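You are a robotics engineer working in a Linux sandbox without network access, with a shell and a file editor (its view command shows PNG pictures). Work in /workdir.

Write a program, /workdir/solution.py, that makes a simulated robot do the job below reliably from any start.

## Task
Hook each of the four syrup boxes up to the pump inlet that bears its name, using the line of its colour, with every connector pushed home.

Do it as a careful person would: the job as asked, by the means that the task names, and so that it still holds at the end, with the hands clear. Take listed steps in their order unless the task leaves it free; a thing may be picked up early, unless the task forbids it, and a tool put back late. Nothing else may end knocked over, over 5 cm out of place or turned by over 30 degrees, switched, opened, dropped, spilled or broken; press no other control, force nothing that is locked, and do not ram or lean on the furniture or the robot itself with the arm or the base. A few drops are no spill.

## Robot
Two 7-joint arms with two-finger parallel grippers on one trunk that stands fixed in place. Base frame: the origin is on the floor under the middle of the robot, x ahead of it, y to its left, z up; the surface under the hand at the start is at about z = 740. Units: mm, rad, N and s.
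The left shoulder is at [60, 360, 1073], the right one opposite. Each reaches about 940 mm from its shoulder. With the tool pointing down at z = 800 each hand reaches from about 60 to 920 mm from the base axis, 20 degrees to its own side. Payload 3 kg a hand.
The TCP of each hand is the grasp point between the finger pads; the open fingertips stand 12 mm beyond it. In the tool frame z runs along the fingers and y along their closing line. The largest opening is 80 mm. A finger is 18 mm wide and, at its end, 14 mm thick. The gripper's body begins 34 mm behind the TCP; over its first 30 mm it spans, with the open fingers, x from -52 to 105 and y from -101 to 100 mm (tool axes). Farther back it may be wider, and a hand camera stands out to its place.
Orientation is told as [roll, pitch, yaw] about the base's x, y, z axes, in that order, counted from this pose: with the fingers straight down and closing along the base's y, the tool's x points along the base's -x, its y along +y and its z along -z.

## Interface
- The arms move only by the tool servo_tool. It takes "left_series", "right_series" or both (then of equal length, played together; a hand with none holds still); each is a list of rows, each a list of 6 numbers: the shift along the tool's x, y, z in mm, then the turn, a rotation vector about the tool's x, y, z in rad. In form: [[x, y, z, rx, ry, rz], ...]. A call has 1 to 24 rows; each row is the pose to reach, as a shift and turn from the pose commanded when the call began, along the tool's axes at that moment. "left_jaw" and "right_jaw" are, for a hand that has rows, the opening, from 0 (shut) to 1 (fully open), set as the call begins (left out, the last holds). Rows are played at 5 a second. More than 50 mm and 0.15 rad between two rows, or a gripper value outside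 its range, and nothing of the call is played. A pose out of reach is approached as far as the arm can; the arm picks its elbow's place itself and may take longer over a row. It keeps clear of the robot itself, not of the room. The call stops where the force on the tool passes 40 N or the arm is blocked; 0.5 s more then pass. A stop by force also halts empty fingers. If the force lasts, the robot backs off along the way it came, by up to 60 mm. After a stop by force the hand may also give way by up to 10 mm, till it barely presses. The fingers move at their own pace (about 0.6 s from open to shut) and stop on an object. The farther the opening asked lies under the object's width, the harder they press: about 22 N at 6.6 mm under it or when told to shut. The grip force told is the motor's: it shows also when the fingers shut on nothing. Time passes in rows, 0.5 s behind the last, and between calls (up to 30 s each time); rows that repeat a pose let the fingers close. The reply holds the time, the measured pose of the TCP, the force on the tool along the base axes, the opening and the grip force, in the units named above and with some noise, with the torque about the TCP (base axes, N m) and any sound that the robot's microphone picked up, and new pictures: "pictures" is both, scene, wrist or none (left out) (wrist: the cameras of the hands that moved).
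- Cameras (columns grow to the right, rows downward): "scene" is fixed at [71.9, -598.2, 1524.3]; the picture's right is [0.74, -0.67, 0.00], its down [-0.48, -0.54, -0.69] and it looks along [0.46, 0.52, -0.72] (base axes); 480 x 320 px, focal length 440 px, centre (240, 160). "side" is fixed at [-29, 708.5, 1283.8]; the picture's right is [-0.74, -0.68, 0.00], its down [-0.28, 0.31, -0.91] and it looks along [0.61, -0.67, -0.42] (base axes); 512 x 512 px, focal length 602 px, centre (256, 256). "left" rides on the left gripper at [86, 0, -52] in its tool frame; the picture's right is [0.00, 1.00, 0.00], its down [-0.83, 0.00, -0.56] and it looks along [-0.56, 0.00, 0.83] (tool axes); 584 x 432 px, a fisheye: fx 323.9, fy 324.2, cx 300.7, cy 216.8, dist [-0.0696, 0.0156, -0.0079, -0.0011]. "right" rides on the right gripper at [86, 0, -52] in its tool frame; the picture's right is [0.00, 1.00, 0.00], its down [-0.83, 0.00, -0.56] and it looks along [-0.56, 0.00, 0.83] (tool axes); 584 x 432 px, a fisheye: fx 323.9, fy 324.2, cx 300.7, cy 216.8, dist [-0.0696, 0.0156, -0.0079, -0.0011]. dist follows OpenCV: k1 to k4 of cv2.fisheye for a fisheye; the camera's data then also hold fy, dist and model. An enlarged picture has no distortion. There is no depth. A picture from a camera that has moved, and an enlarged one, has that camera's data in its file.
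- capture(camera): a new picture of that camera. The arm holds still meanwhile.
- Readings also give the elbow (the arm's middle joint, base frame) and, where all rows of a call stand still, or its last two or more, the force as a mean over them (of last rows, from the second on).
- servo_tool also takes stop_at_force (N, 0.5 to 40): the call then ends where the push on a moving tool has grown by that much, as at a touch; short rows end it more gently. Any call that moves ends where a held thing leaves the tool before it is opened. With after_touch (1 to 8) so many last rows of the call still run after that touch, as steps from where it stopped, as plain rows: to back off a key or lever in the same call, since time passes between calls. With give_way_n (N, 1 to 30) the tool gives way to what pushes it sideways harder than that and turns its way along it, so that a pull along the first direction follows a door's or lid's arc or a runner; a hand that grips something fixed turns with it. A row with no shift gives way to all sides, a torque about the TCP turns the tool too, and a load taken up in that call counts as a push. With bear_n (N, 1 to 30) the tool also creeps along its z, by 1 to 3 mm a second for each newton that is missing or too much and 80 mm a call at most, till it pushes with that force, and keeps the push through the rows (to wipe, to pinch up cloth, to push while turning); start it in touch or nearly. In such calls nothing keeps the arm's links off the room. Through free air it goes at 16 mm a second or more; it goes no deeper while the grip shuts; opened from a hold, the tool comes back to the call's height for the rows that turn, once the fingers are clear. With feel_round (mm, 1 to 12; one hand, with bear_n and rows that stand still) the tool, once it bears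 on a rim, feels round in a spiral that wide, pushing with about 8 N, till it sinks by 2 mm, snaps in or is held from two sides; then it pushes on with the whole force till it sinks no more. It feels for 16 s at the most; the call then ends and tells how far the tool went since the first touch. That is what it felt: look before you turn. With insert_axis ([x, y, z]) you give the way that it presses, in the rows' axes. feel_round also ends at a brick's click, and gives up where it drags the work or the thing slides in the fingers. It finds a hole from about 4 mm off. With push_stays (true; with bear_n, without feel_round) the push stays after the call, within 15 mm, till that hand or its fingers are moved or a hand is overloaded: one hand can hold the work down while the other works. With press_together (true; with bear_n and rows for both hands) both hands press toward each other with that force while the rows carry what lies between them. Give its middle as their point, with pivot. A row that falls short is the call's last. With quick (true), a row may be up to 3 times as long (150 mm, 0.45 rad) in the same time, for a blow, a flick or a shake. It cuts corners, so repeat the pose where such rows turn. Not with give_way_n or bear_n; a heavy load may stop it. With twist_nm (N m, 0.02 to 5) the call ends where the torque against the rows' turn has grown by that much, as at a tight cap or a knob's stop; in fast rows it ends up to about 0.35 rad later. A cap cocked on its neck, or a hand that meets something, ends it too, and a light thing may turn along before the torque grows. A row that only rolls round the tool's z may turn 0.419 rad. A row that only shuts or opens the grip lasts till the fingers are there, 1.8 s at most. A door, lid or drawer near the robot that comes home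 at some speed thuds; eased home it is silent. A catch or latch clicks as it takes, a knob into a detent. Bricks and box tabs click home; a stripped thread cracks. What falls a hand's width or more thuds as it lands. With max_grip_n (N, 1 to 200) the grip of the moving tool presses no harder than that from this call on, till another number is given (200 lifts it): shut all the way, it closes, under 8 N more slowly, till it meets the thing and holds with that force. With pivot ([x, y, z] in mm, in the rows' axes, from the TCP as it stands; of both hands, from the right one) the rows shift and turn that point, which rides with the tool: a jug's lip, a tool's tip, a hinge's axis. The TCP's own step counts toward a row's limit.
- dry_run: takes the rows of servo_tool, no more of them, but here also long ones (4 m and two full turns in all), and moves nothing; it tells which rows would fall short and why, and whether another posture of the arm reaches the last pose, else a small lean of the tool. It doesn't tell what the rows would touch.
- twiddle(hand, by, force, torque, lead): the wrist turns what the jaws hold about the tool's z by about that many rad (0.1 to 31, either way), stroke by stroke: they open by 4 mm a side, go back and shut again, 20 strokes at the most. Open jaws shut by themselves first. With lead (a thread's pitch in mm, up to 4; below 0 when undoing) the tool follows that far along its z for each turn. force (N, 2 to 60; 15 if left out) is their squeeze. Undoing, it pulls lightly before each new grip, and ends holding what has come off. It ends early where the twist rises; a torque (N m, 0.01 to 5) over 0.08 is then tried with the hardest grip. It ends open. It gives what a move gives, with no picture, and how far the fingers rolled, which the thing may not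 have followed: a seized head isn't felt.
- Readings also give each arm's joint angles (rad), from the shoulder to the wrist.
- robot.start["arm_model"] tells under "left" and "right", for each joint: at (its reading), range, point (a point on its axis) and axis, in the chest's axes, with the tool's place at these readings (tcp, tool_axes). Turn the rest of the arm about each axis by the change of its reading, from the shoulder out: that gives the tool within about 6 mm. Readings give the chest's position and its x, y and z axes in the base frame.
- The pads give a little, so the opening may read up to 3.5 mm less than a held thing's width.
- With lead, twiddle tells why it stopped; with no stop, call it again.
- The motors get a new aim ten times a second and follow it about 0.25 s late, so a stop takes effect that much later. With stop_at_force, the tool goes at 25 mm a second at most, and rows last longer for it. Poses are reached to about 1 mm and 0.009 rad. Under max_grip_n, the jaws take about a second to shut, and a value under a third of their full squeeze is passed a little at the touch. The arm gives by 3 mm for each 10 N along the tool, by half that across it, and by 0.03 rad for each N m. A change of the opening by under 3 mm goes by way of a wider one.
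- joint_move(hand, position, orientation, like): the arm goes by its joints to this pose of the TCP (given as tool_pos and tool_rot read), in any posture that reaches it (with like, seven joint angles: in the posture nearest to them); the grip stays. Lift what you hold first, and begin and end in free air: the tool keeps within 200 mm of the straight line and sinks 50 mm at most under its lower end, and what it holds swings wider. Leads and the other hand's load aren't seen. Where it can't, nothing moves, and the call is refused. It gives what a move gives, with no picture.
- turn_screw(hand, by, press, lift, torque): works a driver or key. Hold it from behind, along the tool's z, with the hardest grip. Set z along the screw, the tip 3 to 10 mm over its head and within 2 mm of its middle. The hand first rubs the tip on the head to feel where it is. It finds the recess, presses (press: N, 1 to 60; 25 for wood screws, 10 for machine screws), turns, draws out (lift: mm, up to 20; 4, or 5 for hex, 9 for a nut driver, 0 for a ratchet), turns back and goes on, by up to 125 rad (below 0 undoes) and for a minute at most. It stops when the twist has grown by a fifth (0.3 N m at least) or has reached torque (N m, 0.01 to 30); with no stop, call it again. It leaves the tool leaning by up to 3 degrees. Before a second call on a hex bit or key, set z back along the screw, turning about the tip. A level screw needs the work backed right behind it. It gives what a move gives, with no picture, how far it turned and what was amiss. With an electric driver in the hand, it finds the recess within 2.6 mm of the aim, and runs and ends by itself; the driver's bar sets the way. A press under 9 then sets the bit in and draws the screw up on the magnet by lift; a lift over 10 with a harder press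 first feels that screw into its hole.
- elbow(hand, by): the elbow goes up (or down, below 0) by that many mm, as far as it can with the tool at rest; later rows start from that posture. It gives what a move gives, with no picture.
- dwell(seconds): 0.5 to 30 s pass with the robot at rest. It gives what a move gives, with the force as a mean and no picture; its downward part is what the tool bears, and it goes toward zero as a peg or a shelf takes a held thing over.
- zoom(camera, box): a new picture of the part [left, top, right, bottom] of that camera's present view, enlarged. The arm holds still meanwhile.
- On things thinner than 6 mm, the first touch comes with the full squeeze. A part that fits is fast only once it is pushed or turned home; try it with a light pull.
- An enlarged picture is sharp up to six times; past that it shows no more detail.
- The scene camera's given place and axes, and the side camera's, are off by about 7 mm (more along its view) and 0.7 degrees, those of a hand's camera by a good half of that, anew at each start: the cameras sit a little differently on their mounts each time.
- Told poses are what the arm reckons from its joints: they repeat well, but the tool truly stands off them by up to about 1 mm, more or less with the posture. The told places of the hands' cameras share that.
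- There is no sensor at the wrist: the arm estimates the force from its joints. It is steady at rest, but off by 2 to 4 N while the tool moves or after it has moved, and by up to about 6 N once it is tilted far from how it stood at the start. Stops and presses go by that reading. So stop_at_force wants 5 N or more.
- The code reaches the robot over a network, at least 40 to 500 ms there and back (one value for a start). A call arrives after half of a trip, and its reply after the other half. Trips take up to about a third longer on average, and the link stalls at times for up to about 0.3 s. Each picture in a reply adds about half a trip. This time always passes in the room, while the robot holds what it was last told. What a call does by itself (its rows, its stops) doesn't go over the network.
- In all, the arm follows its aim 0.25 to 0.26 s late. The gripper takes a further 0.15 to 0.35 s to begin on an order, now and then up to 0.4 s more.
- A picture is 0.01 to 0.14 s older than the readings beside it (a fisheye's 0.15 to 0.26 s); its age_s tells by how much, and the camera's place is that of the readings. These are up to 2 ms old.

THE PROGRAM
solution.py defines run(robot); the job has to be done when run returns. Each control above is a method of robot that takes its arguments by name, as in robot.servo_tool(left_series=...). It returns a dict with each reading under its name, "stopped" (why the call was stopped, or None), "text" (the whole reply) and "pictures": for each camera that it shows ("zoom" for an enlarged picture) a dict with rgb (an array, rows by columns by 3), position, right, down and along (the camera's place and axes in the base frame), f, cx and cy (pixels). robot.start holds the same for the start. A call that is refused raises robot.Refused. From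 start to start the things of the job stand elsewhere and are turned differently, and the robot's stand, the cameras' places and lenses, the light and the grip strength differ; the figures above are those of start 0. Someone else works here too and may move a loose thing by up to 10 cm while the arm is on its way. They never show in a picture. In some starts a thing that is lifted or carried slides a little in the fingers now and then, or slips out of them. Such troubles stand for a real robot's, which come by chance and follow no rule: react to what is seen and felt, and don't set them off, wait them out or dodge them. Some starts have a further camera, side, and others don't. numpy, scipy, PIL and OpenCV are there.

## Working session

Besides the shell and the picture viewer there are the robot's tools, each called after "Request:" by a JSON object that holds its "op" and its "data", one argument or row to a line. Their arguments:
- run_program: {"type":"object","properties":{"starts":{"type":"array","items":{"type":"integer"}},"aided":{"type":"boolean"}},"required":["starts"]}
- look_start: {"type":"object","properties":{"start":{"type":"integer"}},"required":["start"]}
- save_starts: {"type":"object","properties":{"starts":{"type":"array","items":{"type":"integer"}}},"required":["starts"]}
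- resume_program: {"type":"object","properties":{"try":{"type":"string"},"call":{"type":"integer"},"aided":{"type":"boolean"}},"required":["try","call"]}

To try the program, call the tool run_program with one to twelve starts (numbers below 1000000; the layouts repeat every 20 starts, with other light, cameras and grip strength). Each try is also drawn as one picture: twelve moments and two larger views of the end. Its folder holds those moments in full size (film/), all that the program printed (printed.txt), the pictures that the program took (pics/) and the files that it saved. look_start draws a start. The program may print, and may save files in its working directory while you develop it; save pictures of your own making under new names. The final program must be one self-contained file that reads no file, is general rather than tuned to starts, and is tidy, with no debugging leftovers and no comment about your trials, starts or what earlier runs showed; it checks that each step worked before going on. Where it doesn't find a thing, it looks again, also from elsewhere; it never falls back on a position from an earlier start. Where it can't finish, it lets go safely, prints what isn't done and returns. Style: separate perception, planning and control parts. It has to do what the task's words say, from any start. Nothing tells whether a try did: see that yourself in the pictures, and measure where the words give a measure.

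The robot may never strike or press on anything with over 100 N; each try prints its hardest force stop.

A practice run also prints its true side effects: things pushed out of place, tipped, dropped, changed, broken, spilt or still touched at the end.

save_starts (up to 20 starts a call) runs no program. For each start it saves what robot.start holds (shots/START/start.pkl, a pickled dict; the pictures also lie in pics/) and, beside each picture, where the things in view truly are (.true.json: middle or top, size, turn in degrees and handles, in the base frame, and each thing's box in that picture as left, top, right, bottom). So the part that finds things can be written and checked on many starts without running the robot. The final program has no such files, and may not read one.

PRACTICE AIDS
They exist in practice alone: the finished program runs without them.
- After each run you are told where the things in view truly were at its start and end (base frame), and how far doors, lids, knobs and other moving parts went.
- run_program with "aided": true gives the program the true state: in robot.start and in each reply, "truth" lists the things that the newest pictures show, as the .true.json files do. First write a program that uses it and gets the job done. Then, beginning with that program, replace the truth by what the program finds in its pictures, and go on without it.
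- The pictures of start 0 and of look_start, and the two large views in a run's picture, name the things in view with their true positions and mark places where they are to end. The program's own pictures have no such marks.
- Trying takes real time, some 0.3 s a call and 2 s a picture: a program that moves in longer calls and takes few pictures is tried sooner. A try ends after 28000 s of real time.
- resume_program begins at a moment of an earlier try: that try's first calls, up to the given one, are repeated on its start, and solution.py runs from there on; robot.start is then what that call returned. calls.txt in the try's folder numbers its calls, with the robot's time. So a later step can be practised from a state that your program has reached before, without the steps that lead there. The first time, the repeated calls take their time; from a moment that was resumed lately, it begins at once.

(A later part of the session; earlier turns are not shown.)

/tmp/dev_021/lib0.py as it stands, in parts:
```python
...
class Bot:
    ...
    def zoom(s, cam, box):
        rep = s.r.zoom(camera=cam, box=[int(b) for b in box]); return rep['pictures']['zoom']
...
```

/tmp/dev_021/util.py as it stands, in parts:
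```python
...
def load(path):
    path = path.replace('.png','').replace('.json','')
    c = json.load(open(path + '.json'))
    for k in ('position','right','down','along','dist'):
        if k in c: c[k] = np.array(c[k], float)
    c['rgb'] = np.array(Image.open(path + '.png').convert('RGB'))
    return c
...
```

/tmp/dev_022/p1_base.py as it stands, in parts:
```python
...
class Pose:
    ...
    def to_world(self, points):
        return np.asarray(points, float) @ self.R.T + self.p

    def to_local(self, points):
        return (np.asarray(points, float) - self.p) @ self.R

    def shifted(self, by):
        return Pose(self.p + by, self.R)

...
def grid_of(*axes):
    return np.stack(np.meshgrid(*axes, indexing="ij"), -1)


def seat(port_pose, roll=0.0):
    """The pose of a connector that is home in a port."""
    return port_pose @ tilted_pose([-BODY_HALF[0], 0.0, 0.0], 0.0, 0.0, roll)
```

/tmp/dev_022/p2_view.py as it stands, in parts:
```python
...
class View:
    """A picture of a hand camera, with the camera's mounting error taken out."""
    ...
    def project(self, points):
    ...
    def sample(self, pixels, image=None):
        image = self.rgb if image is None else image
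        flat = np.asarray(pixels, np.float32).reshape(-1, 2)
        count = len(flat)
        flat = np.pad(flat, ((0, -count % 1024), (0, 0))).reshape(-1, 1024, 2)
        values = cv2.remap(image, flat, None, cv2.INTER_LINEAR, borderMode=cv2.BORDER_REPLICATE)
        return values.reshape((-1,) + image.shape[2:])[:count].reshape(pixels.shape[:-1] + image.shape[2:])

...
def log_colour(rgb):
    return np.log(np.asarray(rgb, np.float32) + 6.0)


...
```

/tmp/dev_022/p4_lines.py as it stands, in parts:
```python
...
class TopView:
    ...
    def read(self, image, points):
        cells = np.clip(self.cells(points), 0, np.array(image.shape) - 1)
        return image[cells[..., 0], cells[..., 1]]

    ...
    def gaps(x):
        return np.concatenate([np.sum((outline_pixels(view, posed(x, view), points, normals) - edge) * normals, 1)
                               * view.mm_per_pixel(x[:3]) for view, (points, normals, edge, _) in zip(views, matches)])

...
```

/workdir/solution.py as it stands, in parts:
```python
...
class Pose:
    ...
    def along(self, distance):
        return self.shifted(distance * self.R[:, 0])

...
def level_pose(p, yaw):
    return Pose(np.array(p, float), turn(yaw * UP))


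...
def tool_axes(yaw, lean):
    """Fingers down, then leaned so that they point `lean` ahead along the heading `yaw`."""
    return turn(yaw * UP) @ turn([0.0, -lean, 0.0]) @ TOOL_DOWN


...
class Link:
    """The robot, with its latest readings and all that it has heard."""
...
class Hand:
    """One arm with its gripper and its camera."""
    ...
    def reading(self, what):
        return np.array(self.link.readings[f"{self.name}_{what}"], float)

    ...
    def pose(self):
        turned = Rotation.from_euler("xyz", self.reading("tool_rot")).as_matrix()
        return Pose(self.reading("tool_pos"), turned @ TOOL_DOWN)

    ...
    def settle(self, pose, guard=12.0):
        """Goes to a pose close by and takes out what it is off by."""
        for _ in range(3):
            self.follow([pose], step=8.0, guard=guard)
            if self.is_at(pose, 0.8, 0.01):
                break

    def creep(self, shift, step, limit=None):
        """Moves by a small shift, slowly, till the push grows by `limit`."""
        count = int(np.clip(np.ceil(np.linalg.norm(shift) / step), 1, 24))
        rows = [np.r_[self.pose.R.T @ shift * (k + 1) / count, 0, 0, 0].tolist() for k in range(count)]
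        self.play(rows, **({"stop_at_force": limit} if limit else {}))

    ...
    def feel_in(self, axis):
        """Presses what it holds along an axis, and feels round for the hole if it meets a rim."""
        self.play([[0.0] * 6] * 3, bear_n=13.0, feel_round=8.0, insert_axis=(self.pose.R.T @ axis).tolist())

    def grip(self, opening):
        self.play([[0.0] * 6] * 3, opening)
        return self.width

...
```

```bash
cd /workdir/dev; cat tr.sh short.sh x61.py; ./tr.sh 022_start106 150 | head -70
```

```text
#!/bin/sh
# tr.sh folder : condensed story of a run
grep -E "(plug|shift|drag|nudge) SETBACK|^ *[0-9]+ (gap|choose|find_box|real)|STOP.*(force on the tool (passed|was)|blocked)|HEARD (pop|thud)" /workdir/runs/$1/trace.txt | sed -E 's/stopped in row/row/; s/: the force on the tool changed by as much as was asked//; s/ p-?0\.0 r-?0//g; s/ 751\.0//g; s/ 790\.0//g; s/Connector\(//; s/P\(-2[0-9.]+ 0.0 [0-9.]+ y180.0 p(-[0-9]+)\.0 r180\)/lean\1/; s/P\([-0-9. ]+ y(-?[0-9]+)\.0 p(-?[0-9]+)\.0 r180\) P\([-0-9. ]+ y[-0-9.]+ p[-0-9.]+ r180\)/pinch\1,\2/; s/\.[0-9]([ )])/\1/g' | cut -c1-${2:-190}
#!/bin/sh
# short.sh folder a b
awk -v a=$2 -v b=$3 '$1>=a && $1<=b' /workdir/runs/$1/trace.txt | grep -v "dry.*every row" | sed -E 's/ +/ /g; s/(left|right) hand would fall short//; s/\(1 is at the shoulder\)//; s/another posture of the arm reaches the last pose/AP/; s/stop_at_force/saf/; s/: the force on the tool changed.*//; s/stopped in //; s/\((left|right) hand\)//; s/(left|right)_jaw/jaw/; s/ p-?0\.0 r-?0//g' | cut -c1-${4:-160}

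def run(robot):
    link = Link(robot); hand = Hand.__new__(Hand); hand.link, hand.robot, hand.name = link, robot, 'left'
    def show(tag):
        tr = robot.capture(camera='left')['truth']
        c = [t for t in tr if t['name'] == 'brown connector' and t['centre'][0] > 550][:1]
        print(tag, hand.pose.p.round(1), round(hand.width, 1), hand.reading('contact_force'), [(t['centre'], t['yaw'], t['tilt']) for t in c], ''.join(link.sounds)); link.sounds.clear()
    seated = level_pose([618.5, 3.1, 789.7], 0.0); grasp = Pose(np.array([-28.8, 0, 5.9]), tool_axes(0, np.radians(23))); axis = seated.R[:, 0]
    up = seated.shifted(2.5 * UP)
    hand.follow([up.along(-SPIGOT_LENGTH - 12.0) @ grasp], guard=12.0)
    hand.settle(up.along(-SPIGOT_LENGTH - 5.0) @ grasp); show('before')
    hand.creep(16 * axis, 0.8, 10.0); show('in')
    hand.grip(15.0); show('loose')
    for k in range(3):
        hand.grip(22.0); hand.follow([seated.along(-18.0) @ grasp], step=4.0); hand.play([[0.0] * 6] * 8); show('free')
        hand.grip(15.0); hand.creep(16 * axis, 1.0, 5.0); show('touch'); hand.grip(0.0); show('shut')
        hand.creep(-2.0 * axis, 0.5); show('pulled')
 35 choose  -> [right Plug right pump:green at 495 -252 y-93 grasp y0 l15 cost 42 roll -20 easy 1 tube 33]
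 70 choose  -> [left Plug left pump:brown at 457 333 y84 grasp y0 l23 cost 0 roll 0 easy 1 tube 23]
 98 plug SETBACK the connector didn't click home
109 choose  -> [left Shift left pump:brown at 476 89 y-9 grasp y90 l10 cost 38 goal 508 54 f77 l10]
111 shift SETBACK the brown connector is not where it was
118 choose  -> [left Plug left pump:orange at 335 248 y99 grasp y0 l23 cost 9 roll 0 easy 1 tube 19]
151 choose  -> [right Shift right pump:brown at 421 -252 y-78 grasp y100 l-20 cost 59 goal 475 -201 f26 l-20]
176 choose  -> [left Shift left pump:red at 379 -164 y-87 grasp y90 l10 cost 20 goal 344 -180 f-3 l10]
202 choose  -> [right Plug right pump:brown at 470 -207 y-54 grasp y0 l23 cost 0 roll 0 easy 1 tube 19]
231 plug SETBACK the connector didn't click home
240 choose  -> [right Plug right pump:brown at 487 -195 y-48 grasp y0 l27 cost 3 roll 0 easy 1 tube 12]
270 plug SETBACK the connector didn't click home
281 choose  -> [left Plug left pump:brown at 503 -199 y-45 grasp y0 l19 cost 7 roll 0 easy 1 tube 21]
315 plug SETBACK the connector didn't click home
328 choose  -> [left Drag left pump:brown at 604 18 y-36 grasp y-3 l-0 cost 47 goal 388 127 f-39 l-0]
352 choose  -> [right Plug right pump:brown at 515 60 y-42 grasp y0 l19 cost 9 roll 0 easy 1 tube -4]
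361 plug SETBACK the fingers can't get down to the brown connector's collar
374 choose  -> [right Shift right pump:brown at 520 58 y-42 grasp y90 l10 cost 55 goal 518 -24 f39 l10]
399 choose  -> [right Plug right pump:brown at 522 -19 y-57 grasp y0 l31 cost 7 roll 0 easy 1 tube 5]
427 plug SETBACK the connector didn't click home
436 choose  -> [right Shift right pump:red at 360 -187 y-102 grasp y90 l-0 cost 33 goal 424 -203 f1 l-0]
461 choose  -> [left Plug left pump:red at 425 -203 y-87 grasp y0 l23 cost 0 roll 0 easy 1 tube 11]
500 choose  -> [left Drag left pump:brown at 607 -4 y-33 grasp y37 l-0 cost 85 goal 434 77 f4 l-0]
526 choose  -> [left Plug left pump:brown at 536 68 y-9 grasp y0 l27 cost 35 roll 0 easy 0 tube -2]
540   servo l t1297 n10 {'stop_at_force': 12.0} p [552   8 869.5] r [  0 -26  -1. ] F [-1  0 -1.6] w 0 HEARD thud STOP row 7 (left hand): the held thi
542 plug SETBACK the left hand lost its hold
555 choose  -> [left Plug left pump:brown at 525 -210 y-30 grasp y0 l31 cost 16 roll 0 easy 1 tube 13]
593 choose  -> [left Plug left box:orange at 391 -220 y-69 grasp y0 l23 cost 13 roll 0 easy 1 tube 48]
631 choose  -> [left Shift left box:green at 548 343 y84 grasp y-90 l-0 cost 32 goal 484 359 f6 l-0]
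659 choose  -> [left Plug left box:green at 487 361 y93 grasp y0 l19 cost 23 roll 0 easy 1 tube 49]
690 plug SETBACK the connector didn't click home
699 choose  -> [left Plug left box:red at 383 369 y66 grasp y0 l19 cost 71 roll -25 easy 1 tube 34]
733 choose  -> [left Shift left box:green at 488 370 y57 grasp y-90 l-0 cost 40 goal 456 354 f-29 l-0]
764 choose  -> [left Plug left box:green at 456 360 y51 grasp y0 l23 cost 24 roll 0 easy 1 tube 29]
800 choose  -> [left Drag left box:brown at 601 29 y-27 grasp y56 l-0 cost 46 goal 364 -61 f29 l-0]
802 drag SETBACK the brown connector is not where it was
810 choose  -> [None None]
818 find_box box:green P(605 236 789 y-4) -> P(605 236 789 y-4)
825 choose  -> [left Drag left box:brown at 602 25 y-15 grasp y46 l-0 cost 41 goal 365 -60 f31 l-0]
836 drag SETBACK the left hand was held up on its way
846 choose  -> [None None]
854 find_box box:green P(605 236 789 y-4) -> P(605 236 789 y-4)
861 choose  -> [left Drag left box:brown at 601 25 y-15 grasp y42 l-0 cost 43 goal 361 -56 f27 l-0]
872 drag SETBACK the left hand was held up on its way
882 choose  -> [None None]
890 find_box box:green P(605 236 789 y-4) -> P(605 236 789 y-4)
896 find_box box:orange P(607 -199 789 y15) -> P(607 -199 789 y15)
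903 choose  -> [left Drag left box:brown at 601 25 y-15 grasp y41 l-0 cost 42 goal 359 -51 f26 l-0]
912   servo l t2091 n5 {'stop_at_force': 12.0} p [452 -32.  789.4] r [-0  0.  26. ] F [-2  2 -1.6] w 5 HEARD pop STOP row 2 (left hand); the commanded
914 drag SETBACK the left hand was held up on its way
925 gap pump:red -> 1.10
928 gap pump:orange -> 0.88
931 gap box:green -> 0.92
934 gap box:red -> 0.93
939 gap box:orange -> -1.07
942 gap pump:green -> -1.20
945 gap pump:brown -> 10.43
962 choose  -> [None None]
970 find_box box:green P(605 236 789 y-4) -> P(605 236 789 y-4)
976 find_box box:orange P(607 -199 789 y15) -> P(607 -199 789 y15)
983 choose  -> [left Drag left box:brown at 607 7 y15 grasp y6 l-0 cost 39 goal 355 -43 f21 l-0]
995 drag SETBACK the left hand was held up on its way
1015 find_box box:orange P(607 -199 789 y15) -> P(593 -144 y-4)
1022 choose  -> [right Plug right box:brown at 535 11 y18 grasp y0 l19 cost 37 roll 10 easy 1 tube -4]
1060 gap pump:red -> 1.27
1063 gap pump:orange -> 3.92
1079 gap box:green -> 0.98
1082 gap box:red -> 0.80
1087 gap box:brown -> -0.31
1090 gap box:orange -> 2.13
```

```bash
cd /workdir/dev; cat ../runs/022_start105/printed.txt; grep -n "STOP" ../runs/022_start105/trace.txt | grep -v "grown" | cut -c1-330 | head; cat t60.py
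```

```text
63: 53   servo l t112 n3 {'bear_n': 13.0, 'feel_round': 8.0} p [588.6 118.3 795.2] r [ 37.7 -19.1 -13.1] F [-0.5  0.7  1.2] w 9.0 HEARD snap STOP stopped in row 3 (left hand): it sank and bears again, or is held from two sides; the commanded pose is now th
66: 56   servo l t118 n17 {'stop_at_force': 13.0} p [590.1 120.3 793.3] r [ 37.  -18.3 -13.5] F [-2.6  0.8  0.8] w 15.1  STOP stopped in row 14 (left hand): the force on the tool changed by as much as was asked; the commanded pose now l
106: 89   servo l t189 n3 {'bear_n': 13.0, 'feel_round': 8.0} p [587.2   3.7 795.1] r [  0.5 -19.2  -0.4] F [-3.5  0.2  1.2] w 9.0  STOP stopped in row 3 (left hand): it sank and bears again, or is held from two sides; the commanded pose is now th
107: 90   servo l t192 n14 {'stop_at_force': 14.0} p [590.6   3.7 794.9] r [  0.6 -18.9  -0.4] F [-2.4  0.2  1. ] w 9.0 HEARD snap STOP stopped in row 14 (left hand): the force on the tool changed by as much as was asked; the commanded pose now l
110: 93   servo l t198 n15 {'stop_at_force': 13.0} p [590.8   3.  795.1] r [ -0.1 -18.9  -0.1] F [-1.2  0.9 -0.8] w 15.1  STOP stopped in row 13 (left hand): the force on the tool changed by as much as was asked; the commanded pose now l
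154:130   servo l t288 n3 {'bear_n': 13.0, 'feel_round': 8.0} p [589.3  62.9 792.4] r [  2.2 -23.   -1. ] F [-1.9  0.3  1. ] w 8.7 HEARD snap STOP stopped in row 3 (left hand): it sank and bears again, or is held from two sides; the commanded pose is now th
157:133   servo l t293 n16 {'stop_at_force': 13.0} p [590.1  63.2 794.6] r [ -0.1 -22.8  -0.6] F [-3.4 -0.4  0.2] w 14.6  STOP stopped in row 12 (left hand): the force on the tool changed by as much as was asked; the commanded pose now l
188:159   servo r t348 n7 {'stop_at_force': 7.0} p [ 412.9 -231.6  771.5] r [  0.   -9.9 -21.8] F [-0.1  0.5  1.3] w 30.8  STOP stopped in row 7 (right hand): the force on the tool changed by as much as was asked; the commanded pose now l
225:189   servo r t425 n3 {'bear_n': 13.0, 'feel_round': 8.0} p [588.6 -53.9 794.8] r [ -0.4 -22.5  -1.7] F [-0.5 -2.6  0.3] w 8.7 HEARD snap STOP stopped in row 3 (right hand): it sank and bears again, or is held from two sides; the commanded pose is now t
228:192   servo r t431 n16 {'stop_at_force': 13.0} p [589.4 -56.3 795.1] r [  0.1 -22.6   0. ] F [-0.8 -0.2  0.7] w 14.6  STOP stopped in row 15 (right hand): the force on the tool changed by as much as was asked; the commanded pose now 
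import re,glob,collections
C=collections.Counter()
for f in sorted(glob.glob('/workdir/runs/0[12][0-9]_*/trace.txt')):
    if f.split('/')[-2][:3]<'017': continue
    L=open(f).read().split('\n'); i=0
    for i,l in enumerate(L):
        if 'feel_round' not in l: continue
        seq=[]; j=i
        while not re.search(r'plug +(->|SETBACK)',L[j]) and j<len(L)-1: j+=1
        blk=L[i:j]; k=next((k for k,x in enumerate(blk) if 'HEARD snap' in x),None)
        loose=next((k for k,x in enumerate(blk) if "jaw': 0.19" in x),None)
        kind='none' if k is None else 'feel' if k==0 else 'loose' if loose is not None and k>=loose else f'creep{k}'
        if kind=='none': kind+=' pressed' if loose is not None else ''; kind+=' LOST' if any('left the tool' in x or ' w 0.0' in x for x in blk) else ''
        C[kind]+=1
        if kind.startswith(('none','loose')): print(f.split('/')[-2],l.split()[0],kind,end='; ')
print(); print(C)
```

```bash
cd /workdir/dev; ./tr.sh 022_start105 170; grep -n "STOP" ../runs/022_start105/trace.txt | grep -v "as was asked\|it sank" | cut -c1-400; ./short.sh 022_start106 86 99 200
```

```text
 35 choose  -> [left Plug left pump:orange at 373 329 y87 grasp y0 l23 cost 35 roll 35 easy 1 tube 39]
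 69 choose  -> [left Plug left pump:brown at 494 198 y93 grasp y0 l19 cost 11 roll 0 easy 1 tube 6]
108 choose  -> [left Plug left pump:red at 411 -126 y-102 grasp y0 l23 cost 0 roll 0 easy 1 tube 2]
146 choose  -> [right Shift right pump:green at 576 -233 y-84 grasp y90 l10 cost 72 goal 413 -232 f-22 l10]
169 choose  -> [right Plug right pump:green at 416 -233 y-111 grasp y0 l23 cost 0 roll 0 easy 1 tube 18]
203 choose  -> [right Plug right box:brown at 508 -352 y-75 grasp y0 l19 cost 21 roll 0 easy 1 tube 53]
241 choose  -> [left Plug left box:orange at 357 -285 y-75 grasp y0 l23 cost 13 roll 0 easy 1 tube 75]
275 choose  -> [left Shift left box:green at 564 340 y87 grasp y-100 l20 cost 150 goal 430 370 f17 l20]
285   servo l t626 n3 {'left_jaw': 0.0} p [556 341 768.5] r [ -0 -19  -7.3] F [-0  1  0.2] w 31  STOP row 1 (left hand): the force on the tool passed its limit at 40 N (t
298 choose  -> [left Plug left box:green at 437 372 y108 grasp y0 l23 cost 16 roll 15 easy 1 tube 13]
333 choose  -> [left Shift left box:red at 491 359 y51 grasp y-90 l-0 cost 40 goal 459 375 f-32 l-0]
356 choose  -> [left Plug left box:red at 463 375 y57 grasp y0 l19 cost 55 roll -20 easy 1 tube 7]
390 gap pump:red -> -1.16
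393 gap pump:orange -> -1.33
396 gap box:green -> -1.05
399 gap box:red -> -0.88
404 gap box:brown -> 0.10
407 gap box:orange -> 0.64
410 gap pump:green -> -0.59
413 gap pump:brown -> 0.26
419 real 1629 s, cpu 40 s
340:285   servo l t626 n3 {'left_jaw': 0.0} p [556.6 341.2 768.5] r [ -0.2 -19.9  -7.3] F [-0.5  1.1  0.2] w 31.1  STOP stopped in row 1 (left hand): the force on the tool passed its limit at 40 N (the readings are from after the 
 86 zoom {'camera': 'left', 'box': [227, 179, 374, 326]} 
 86 push_home P(618.5 3.1 789.7 y0.1) tool P(589.7 3.1 795.6 y-179.9 p-23.0 r180)
 87 servo l t195 n2 {'saf': 12.0} p [563.8 3.8 795.7] r [ 0. -23.1 0. ] F [-0.8 2.1 -1.2] w 9.0 
 88 servo l t196 n1 {'saf': 12.0} p [570.5 2.9 795.7] r [ 0.1 -23.1 -0.1] F [-2.2 2.4 -1.3] w 9.0 
 89 servo l t213 n3 {'bear_n': 13.0, 'feel_round': 8.0} p [585. 2.1 801.2] r [ 0.8 -21.5 0.2] F [-2.2 1.7 -1.9] w 9.0 STOP row 3 : it sank and bears again, or is held from two sides; the commanded pos
 90 servo l t215 n14 {'saf': 14.0} p [585.2 1.9 801.2] r [ 0.9 -21.4 0.2] F [-1.8 1.1 -2.1] w 9.0 STOP row 10 
 91 servo l t219 n14 {'saf': 18.0} p [586. 1.7 801.1] r [ 1.2 -21.1 0.2] F [-1.1 2.3 -3.6] w 9.0 STOP row 14 
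 92 servo l t220 n3 {'jaw': 0.19} p [585.6 1.6 801.2] r [ 0.8 -21.7 0.3] F [-2.5 -0.1 -2.9] w 15.6 
 93 servo l t222 n3 {'saf': 8.0} p [585.5 2.5 797.3] r [ 0.2 -22.8 -0.2] F [-1. -0.9 0.9] w 16.0 
 94 servo l t226 n18 {'saf': 22.0} p [586.1 2.6 795.4] r [ 0.2 -22.6 -0.1] F [-4.2 -0.7 1.4] w 16.0 STOP row 18 
 95 servo l t228 n3 {'jaw': 0.0} p [585. 2.8 797.1] r [ 0.2 -22.4 -0.2] F [-5.8 1. 3.2] w 7.8 
 96 servo l t229 n11 p [583. 3.7 798.5] r [ 0.1 -22.5 -0.1] F [-4. 1.4 1.7] w 0.0 STOP row 4 : the held thing left the tool; the commanded pose is now the measured one
 97 servo l t232 n3 {'jaw': 0.28} p [582.7 4.6 798.4] r [ 0.1 -22.6 -0.1] F [-0.2 0.3 -0.4] w 21.8 
 98 servo l t234 n5 {'saf': 15.0} p [578.6 2.8 827. ] r [ 0.1 -22.5 -0.1] F [-1.2 2.3 -1.7] w 21.8 
 98 plug SETBACK the connector didn't click home
```

```bash
cd /workdir; cat dev/x58.py
```

```text
def run(robot):
    link = Link(robot); hand = Hand.__new__(Hand); hand.link, hand.robot, hand.name = link, robot, 'left'
    def show(tag):
        tr = robot.capture(camera='scene')['truth'] + robot.capture(camera='left')['truth']
        c = [t for t in tr if t['name'] == 'brown connector' and t['centre'][2] > 770][:1]
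        print(tag, hand.pose.p.round(1), round(hand.width, 1), hand.reading('contact_force'), [(t['centre'], t['yaw'], t['tilt'], t['foot_top_z']) for t in c], link.sounds[-1:])
    seated = level_pose([618.5, 3.1, 789.7], 0.0); grasp = Pose(np.array([-28.8, 0, 5.9]), tool_axes(0, np.radians(23))); axis = seated.R[:, 0]
    show('start')
    hand.follow([seated.along(-SPIGOT_LENGTH - 12.0) @ grasp], guard=12.0)
    hand.settle(seated.along(-SPIGOT_LENGTH - 5.0) @ grasp); show('before')
    hand.feel_in(axis); show('felt')
    for limit in (14.0, 18.0):
        hand.creep((((seated @ grasp).p - hand.pose.p) @ axis + 3.5) * axis, 0.6, limit); show('creep')
    hand.grip(15.0); show('loose')
```

```bash
cd /workdir/dev; cat > x64.py <<'EOF'

def run(robot):
    link = Link(robot); hand = Hand.__new__(Hand); hand.link, hand.robot, hand.name = link, robot, 'left'
    def show(tag, pic=False):
        tr = robot.capture(camera='left')['truth']
        if pic: robot.zoom(camera='left', box=[200, 130, 400, 330]); robot.zoom(camera='scene', box=[190, 80, 270, 160])
        c = [t for t in tr if t['name'] == 'brown connector' and t['centre'][0] > 550][:1]
        print(tag, hand.pose.p.round(1), round(hand.width, 1), hand.reading('contact_force'), [(t['centre'], t['yaw'], t['tilt']) for t in c], ''.join(link.sounds)); link.sounds.clear()
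    seated = level_pose([618.5, 3.1, 789.7], 0.0); grasp = Pose(np.array([-28.8, 0, 5.9]), tool_axes(0, np.radians(23))); axis = seated.R[:, 0]
    def missing(): return ((seated @ grasp).p - hand.pose.p) @ axis
    show('start', True)
    hand.grip(22.0); show('open', True)
    hand.settle(seated.along(-missing() - 6.0) @ grasp, guard=8.0); show('behind')
    hand.grip(15.0); hand.creep(14 * axis, 1.0, 6.0); show('touch', True); hand.grip(0.0); show('shut')
    hand.feel_in(axis); show('felt')
    for limit in (14.0, 18.0):
        hand.creep((max(missing(), 0) + 7) * axis, 0.6, limit); show('creep')
EOF
cat p[0-9]*.py x64.py > ../solution.py
```

```text
(no output)
```

Request:
{"op": "resume_program", "data": {
  "try": "022_start106",
  "call": 91,
  "aided": true
}}

```text
start 106: the program ran to its end; ended at 245 s after 22 calls; force stops 0; side effects: syrup tea line a is still touched; picture: runs/025_start106/film.png
truly, at the start (base frame, mm): orange syrup line middle [377.0, -41.0, 744.0]; orange connector middle [335.0, 251.0, 751.0], turned 8.0 degrees; orange connector middle [416.0, -334.0, 751.0], turned -172.0 degrees; red syrup line middle [395.0, 120.0, 745.0]; red connector middle [394.0, 415.0, 751.0], turned 0.0 degrees; red connector middle [385.0, -176.0, 754.0], turned 178.0 degrees; brown syrup line middle [435.0, 40.0, 745.0]; brown connector middle [458.0, 335.0, 751.0], turned -5.0 degrees; brown connector middle [418.0, -254.0, 756.0], turned 178.0 degrees; green syrup line middle [521.0, 41.0, 744.0]; green connector middle [544.0, 335.0, 751.0], turned -5.0 degrees; green connector middle [493.0, -253.0, 751.0], turned 175.0 degrees; orange syrup box middle [690.0, -176.0, 835.0], turned -74.0 degrees; lime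 syrup box middle [690.0, 230.0, 835.0], turned -94.0 degrees; cola syrup box middle [694.0, 430.0, 835.0], turned -62.0 degrees; tea syrup box middle [698.0, -380.0, 835.0], turned -122.0 degrees
truly, at the end (base frame, mm): orange syrup line middle [377.0, -41.0, 744.0]; orange connector middle [335.0, 251.0, 751.0], turned 8.0 degrees; orange connector middle [416.0, -334.0, 751.0], turned -172.0 degrees; red syrup line middle [389.0, 120.0, 745.0]; red connector middle [394.0, 415.0, 751.0], turned 0.0 degrees; red connector middle [385.0, -176.0, 754.0], turned 178.0 degrees; brown syrup line middle [448.0, -20.0, 752.0]; brown connector middle [620.0, 3.0, 790.0], turned -89.0 degrees; brown connector middle [420.0, -253.0, 751.0], turned -178.0 degrees; green syrup line middle [505.0, 86.0, 752.0]; green connector middle [546.0, 343.0, 751.0], turned 8.0 degrees; green connector middle [620.0, -57.0, 789.0], turned -90.0 degrees; orange syrup box middle [690.0, -176.0, 835.0], turned -74.0 degrees; lime syrup box middle [690.0, 230.0, 835.0], turned -94.0 degrees; tea syrup box middle [698.0, -380.0, 835.0], turned -122.0 degrees; cola syrup box middle [694.0, 430.0, 835.0], turned -62.0 degrees
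start [590.    2.8 797.4] 8.6 [-5.4  2.1 -1.9] [([620.0, 3.0, 790.0], -90.0, 90)] 
open [590.3   2.4 799.8] 21.8 [-4.   2.5 -1.5] [([620.0, 3.0, 790.0], -90.0, 90)] 
behind [584.4   3.8 795.5] 21.8 [-0.6  1.  -0.2] [([620.0, 3.0, 790.0], -90.0, 90)] 
touch [589.8   3.2 794.3] 14.8 [-0.3  1.3 -2.3] [([620.0, 3.0, 790.0], -90.0, 90)] 
shut [589.7   3.  794.4] 9.0 [ 0.2  0.3 -2.4] [([620.0, 3.0, 790.0], -90.0, 90)] 
felt [589.6   0.9 795.7] 9.0 [-10.1  11.4  -4.7] [([620.0, 2.0, 791.0], -87.0, 89)] 
creep [589.5   1.1 795.5] 9.0 [-2.4  2.3 -1.5] [([620.0, 2.0, 790.0], -87.0, 89)] 
creep [589.7   1.6 794.5] 9.0 [-3.5  2.9 -0.8] [([620.0, 3.0, 790.0], -89.0, 90)]
```

```bash
cd /workdir/dev; cat > t65.py <<'EOF'
exec(open('/workdir/dev/t_common.py').read())
def face_depth(view, face, W):
    depths = np.arange(-W, W + 0.1, 0.2)
    asides = np.outer([-1, 1], [14.5, 16.0, 17.5, 22.5, 24.0, 25.5]).ravel()
    colours = log_colour(view.sample(view.project(face.to_world(grid_of(depths, asides, 0.0)[:, :, 0]))))
    ring, backing = np.moveaxis(colours.reshape(-1, 2, 2, 3, 3).mean(3), 2, 0)
    contrast = cv2.GaussianBlur(np.linalg.norm(ring - backing, axis=-1), (1, 0), 0, sigmaY=3.0).min(1)
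    return depths[np.argmax(contrast)], contrast.max()
cache=pickle.load(open('/workdir/view/gapfits.pkl','rb')); R={3.0:[],4.0:[],5.0:[]}
for folder,c,port,pr,roll,old,pic,tp,tR,cp,cR,w in pickle.load(open('/workdir/view/gaps.pkl','rb')):
    v=View(dict(pic,rgb=cv2.imdecode(pic['rgb'],1)),Pose(tp,tR),white=w); v.camera=Pose(cp,cR)
    face=level_pose(pr[:3],np.radians(pr[3]))
    p,_,support=cache[folder,c]; off=seat(face).to_local(p)
    if old is None: continue
    face=face.along(old+off[0]); off=seat(face).to_local(p)
    for W in R:
        d,k=face_depth(v,face.shifted(off[1]*face.R[:,1]),W); R[W].append((folder,c,port,old,d,d-off[0],k,support))
for W,rows in R.items():
    G=np.array([r[5] for r in rows]); print(W,len(G),np.percentile(G,[1,5,25,50,75,95,99]),np.percentile([r[4] for r in rows],[1,5,25,50,75,95,99]))
    if W==4.0:
      for r in rows:
        if abs(r[5]-np.median(G))>1.0 or r[3]>2: print(*[np.round(x,2) if not isinstance(x,str) else x for x in r])
EOF
python3 t65.py
```

```text
Traceback (most recent call last):
  File "/workdir/dev/t65.py", line 15, in <module>
    face=face.along(old+off[0]); off=seat(face).to_local(p)
                    ~~~^~~~~~~
TypeError: can only concatenate str (not "numpy.float64") to str
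```

```bash
cd /workdir/dev; sed -i 's/    if old is None: continue/    if old.strip() == "None": continue\n    old=float(old)/' t65.py; python3 t65.py
```

```text
3.0 285 [-0.19  0.29  0.51  0.69  0.88  1.36  3.12] [-1.4 -1.  -0.2  0.6  1.2  2.   3. ]
4.0 285 [-0.21  0.28  0.5   0.68  0.86  1.13  3.12] [-1.43 -1.   -0.2   0.6   1.2   1.8   2.23]
020_start60 425 box:red 2.09 -0.4 1.69 0.22 0.86
020_start77 952 box:red 0.42 -4.0 -3.58 0.24 0.82
021_start73 452 box:red 0.08 1.6 1.68 0.21 0.86
021_start97 643 pump:orange 2.06 -1.2 0.86 0.44 0.84
021_start97 646 box:green 1.68 0.0 1.68 0.38 0.89
022_start102 380 pump:red 2.09 -1.2 0.89 0.63 0.86
022_start102 386 box:green 2.16 -1.0 1.16 0.43 0.89
022_start104 467 box:red 2.08 -1.0 1.08 0.17 0.8
022_start106 945 pump:brown 10.43 1.8 12.23 0.52 0.45
022_start106 1063 pump:orange 3.92 0.0 3.92 0.41 0.94
022_start106 1090 box:orange 2.13 1.0 3.13 0.55 0.95
022_start106 1190 box:red 0.84 -1.2 -0.36 0.26 0.81
022_start106 1198 box:orange 2.12 1.0 3.12 0.54 0.94
022_start108 428 pump:red 2.22 -1.4 0.82 0.72 0.89
022_start108 434 box:green 2.15 -1.4 0.75 0.46 0.83
022_start108 437 box:red 2.04 -1.6 0.44 0.26 0.84
5.0 285 [-0.67  0.25  0.5   0.68  0.86  1.15  3.26] [-2.38 -1.   -0.2   0.6   1.2   1.8   2.43]
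```

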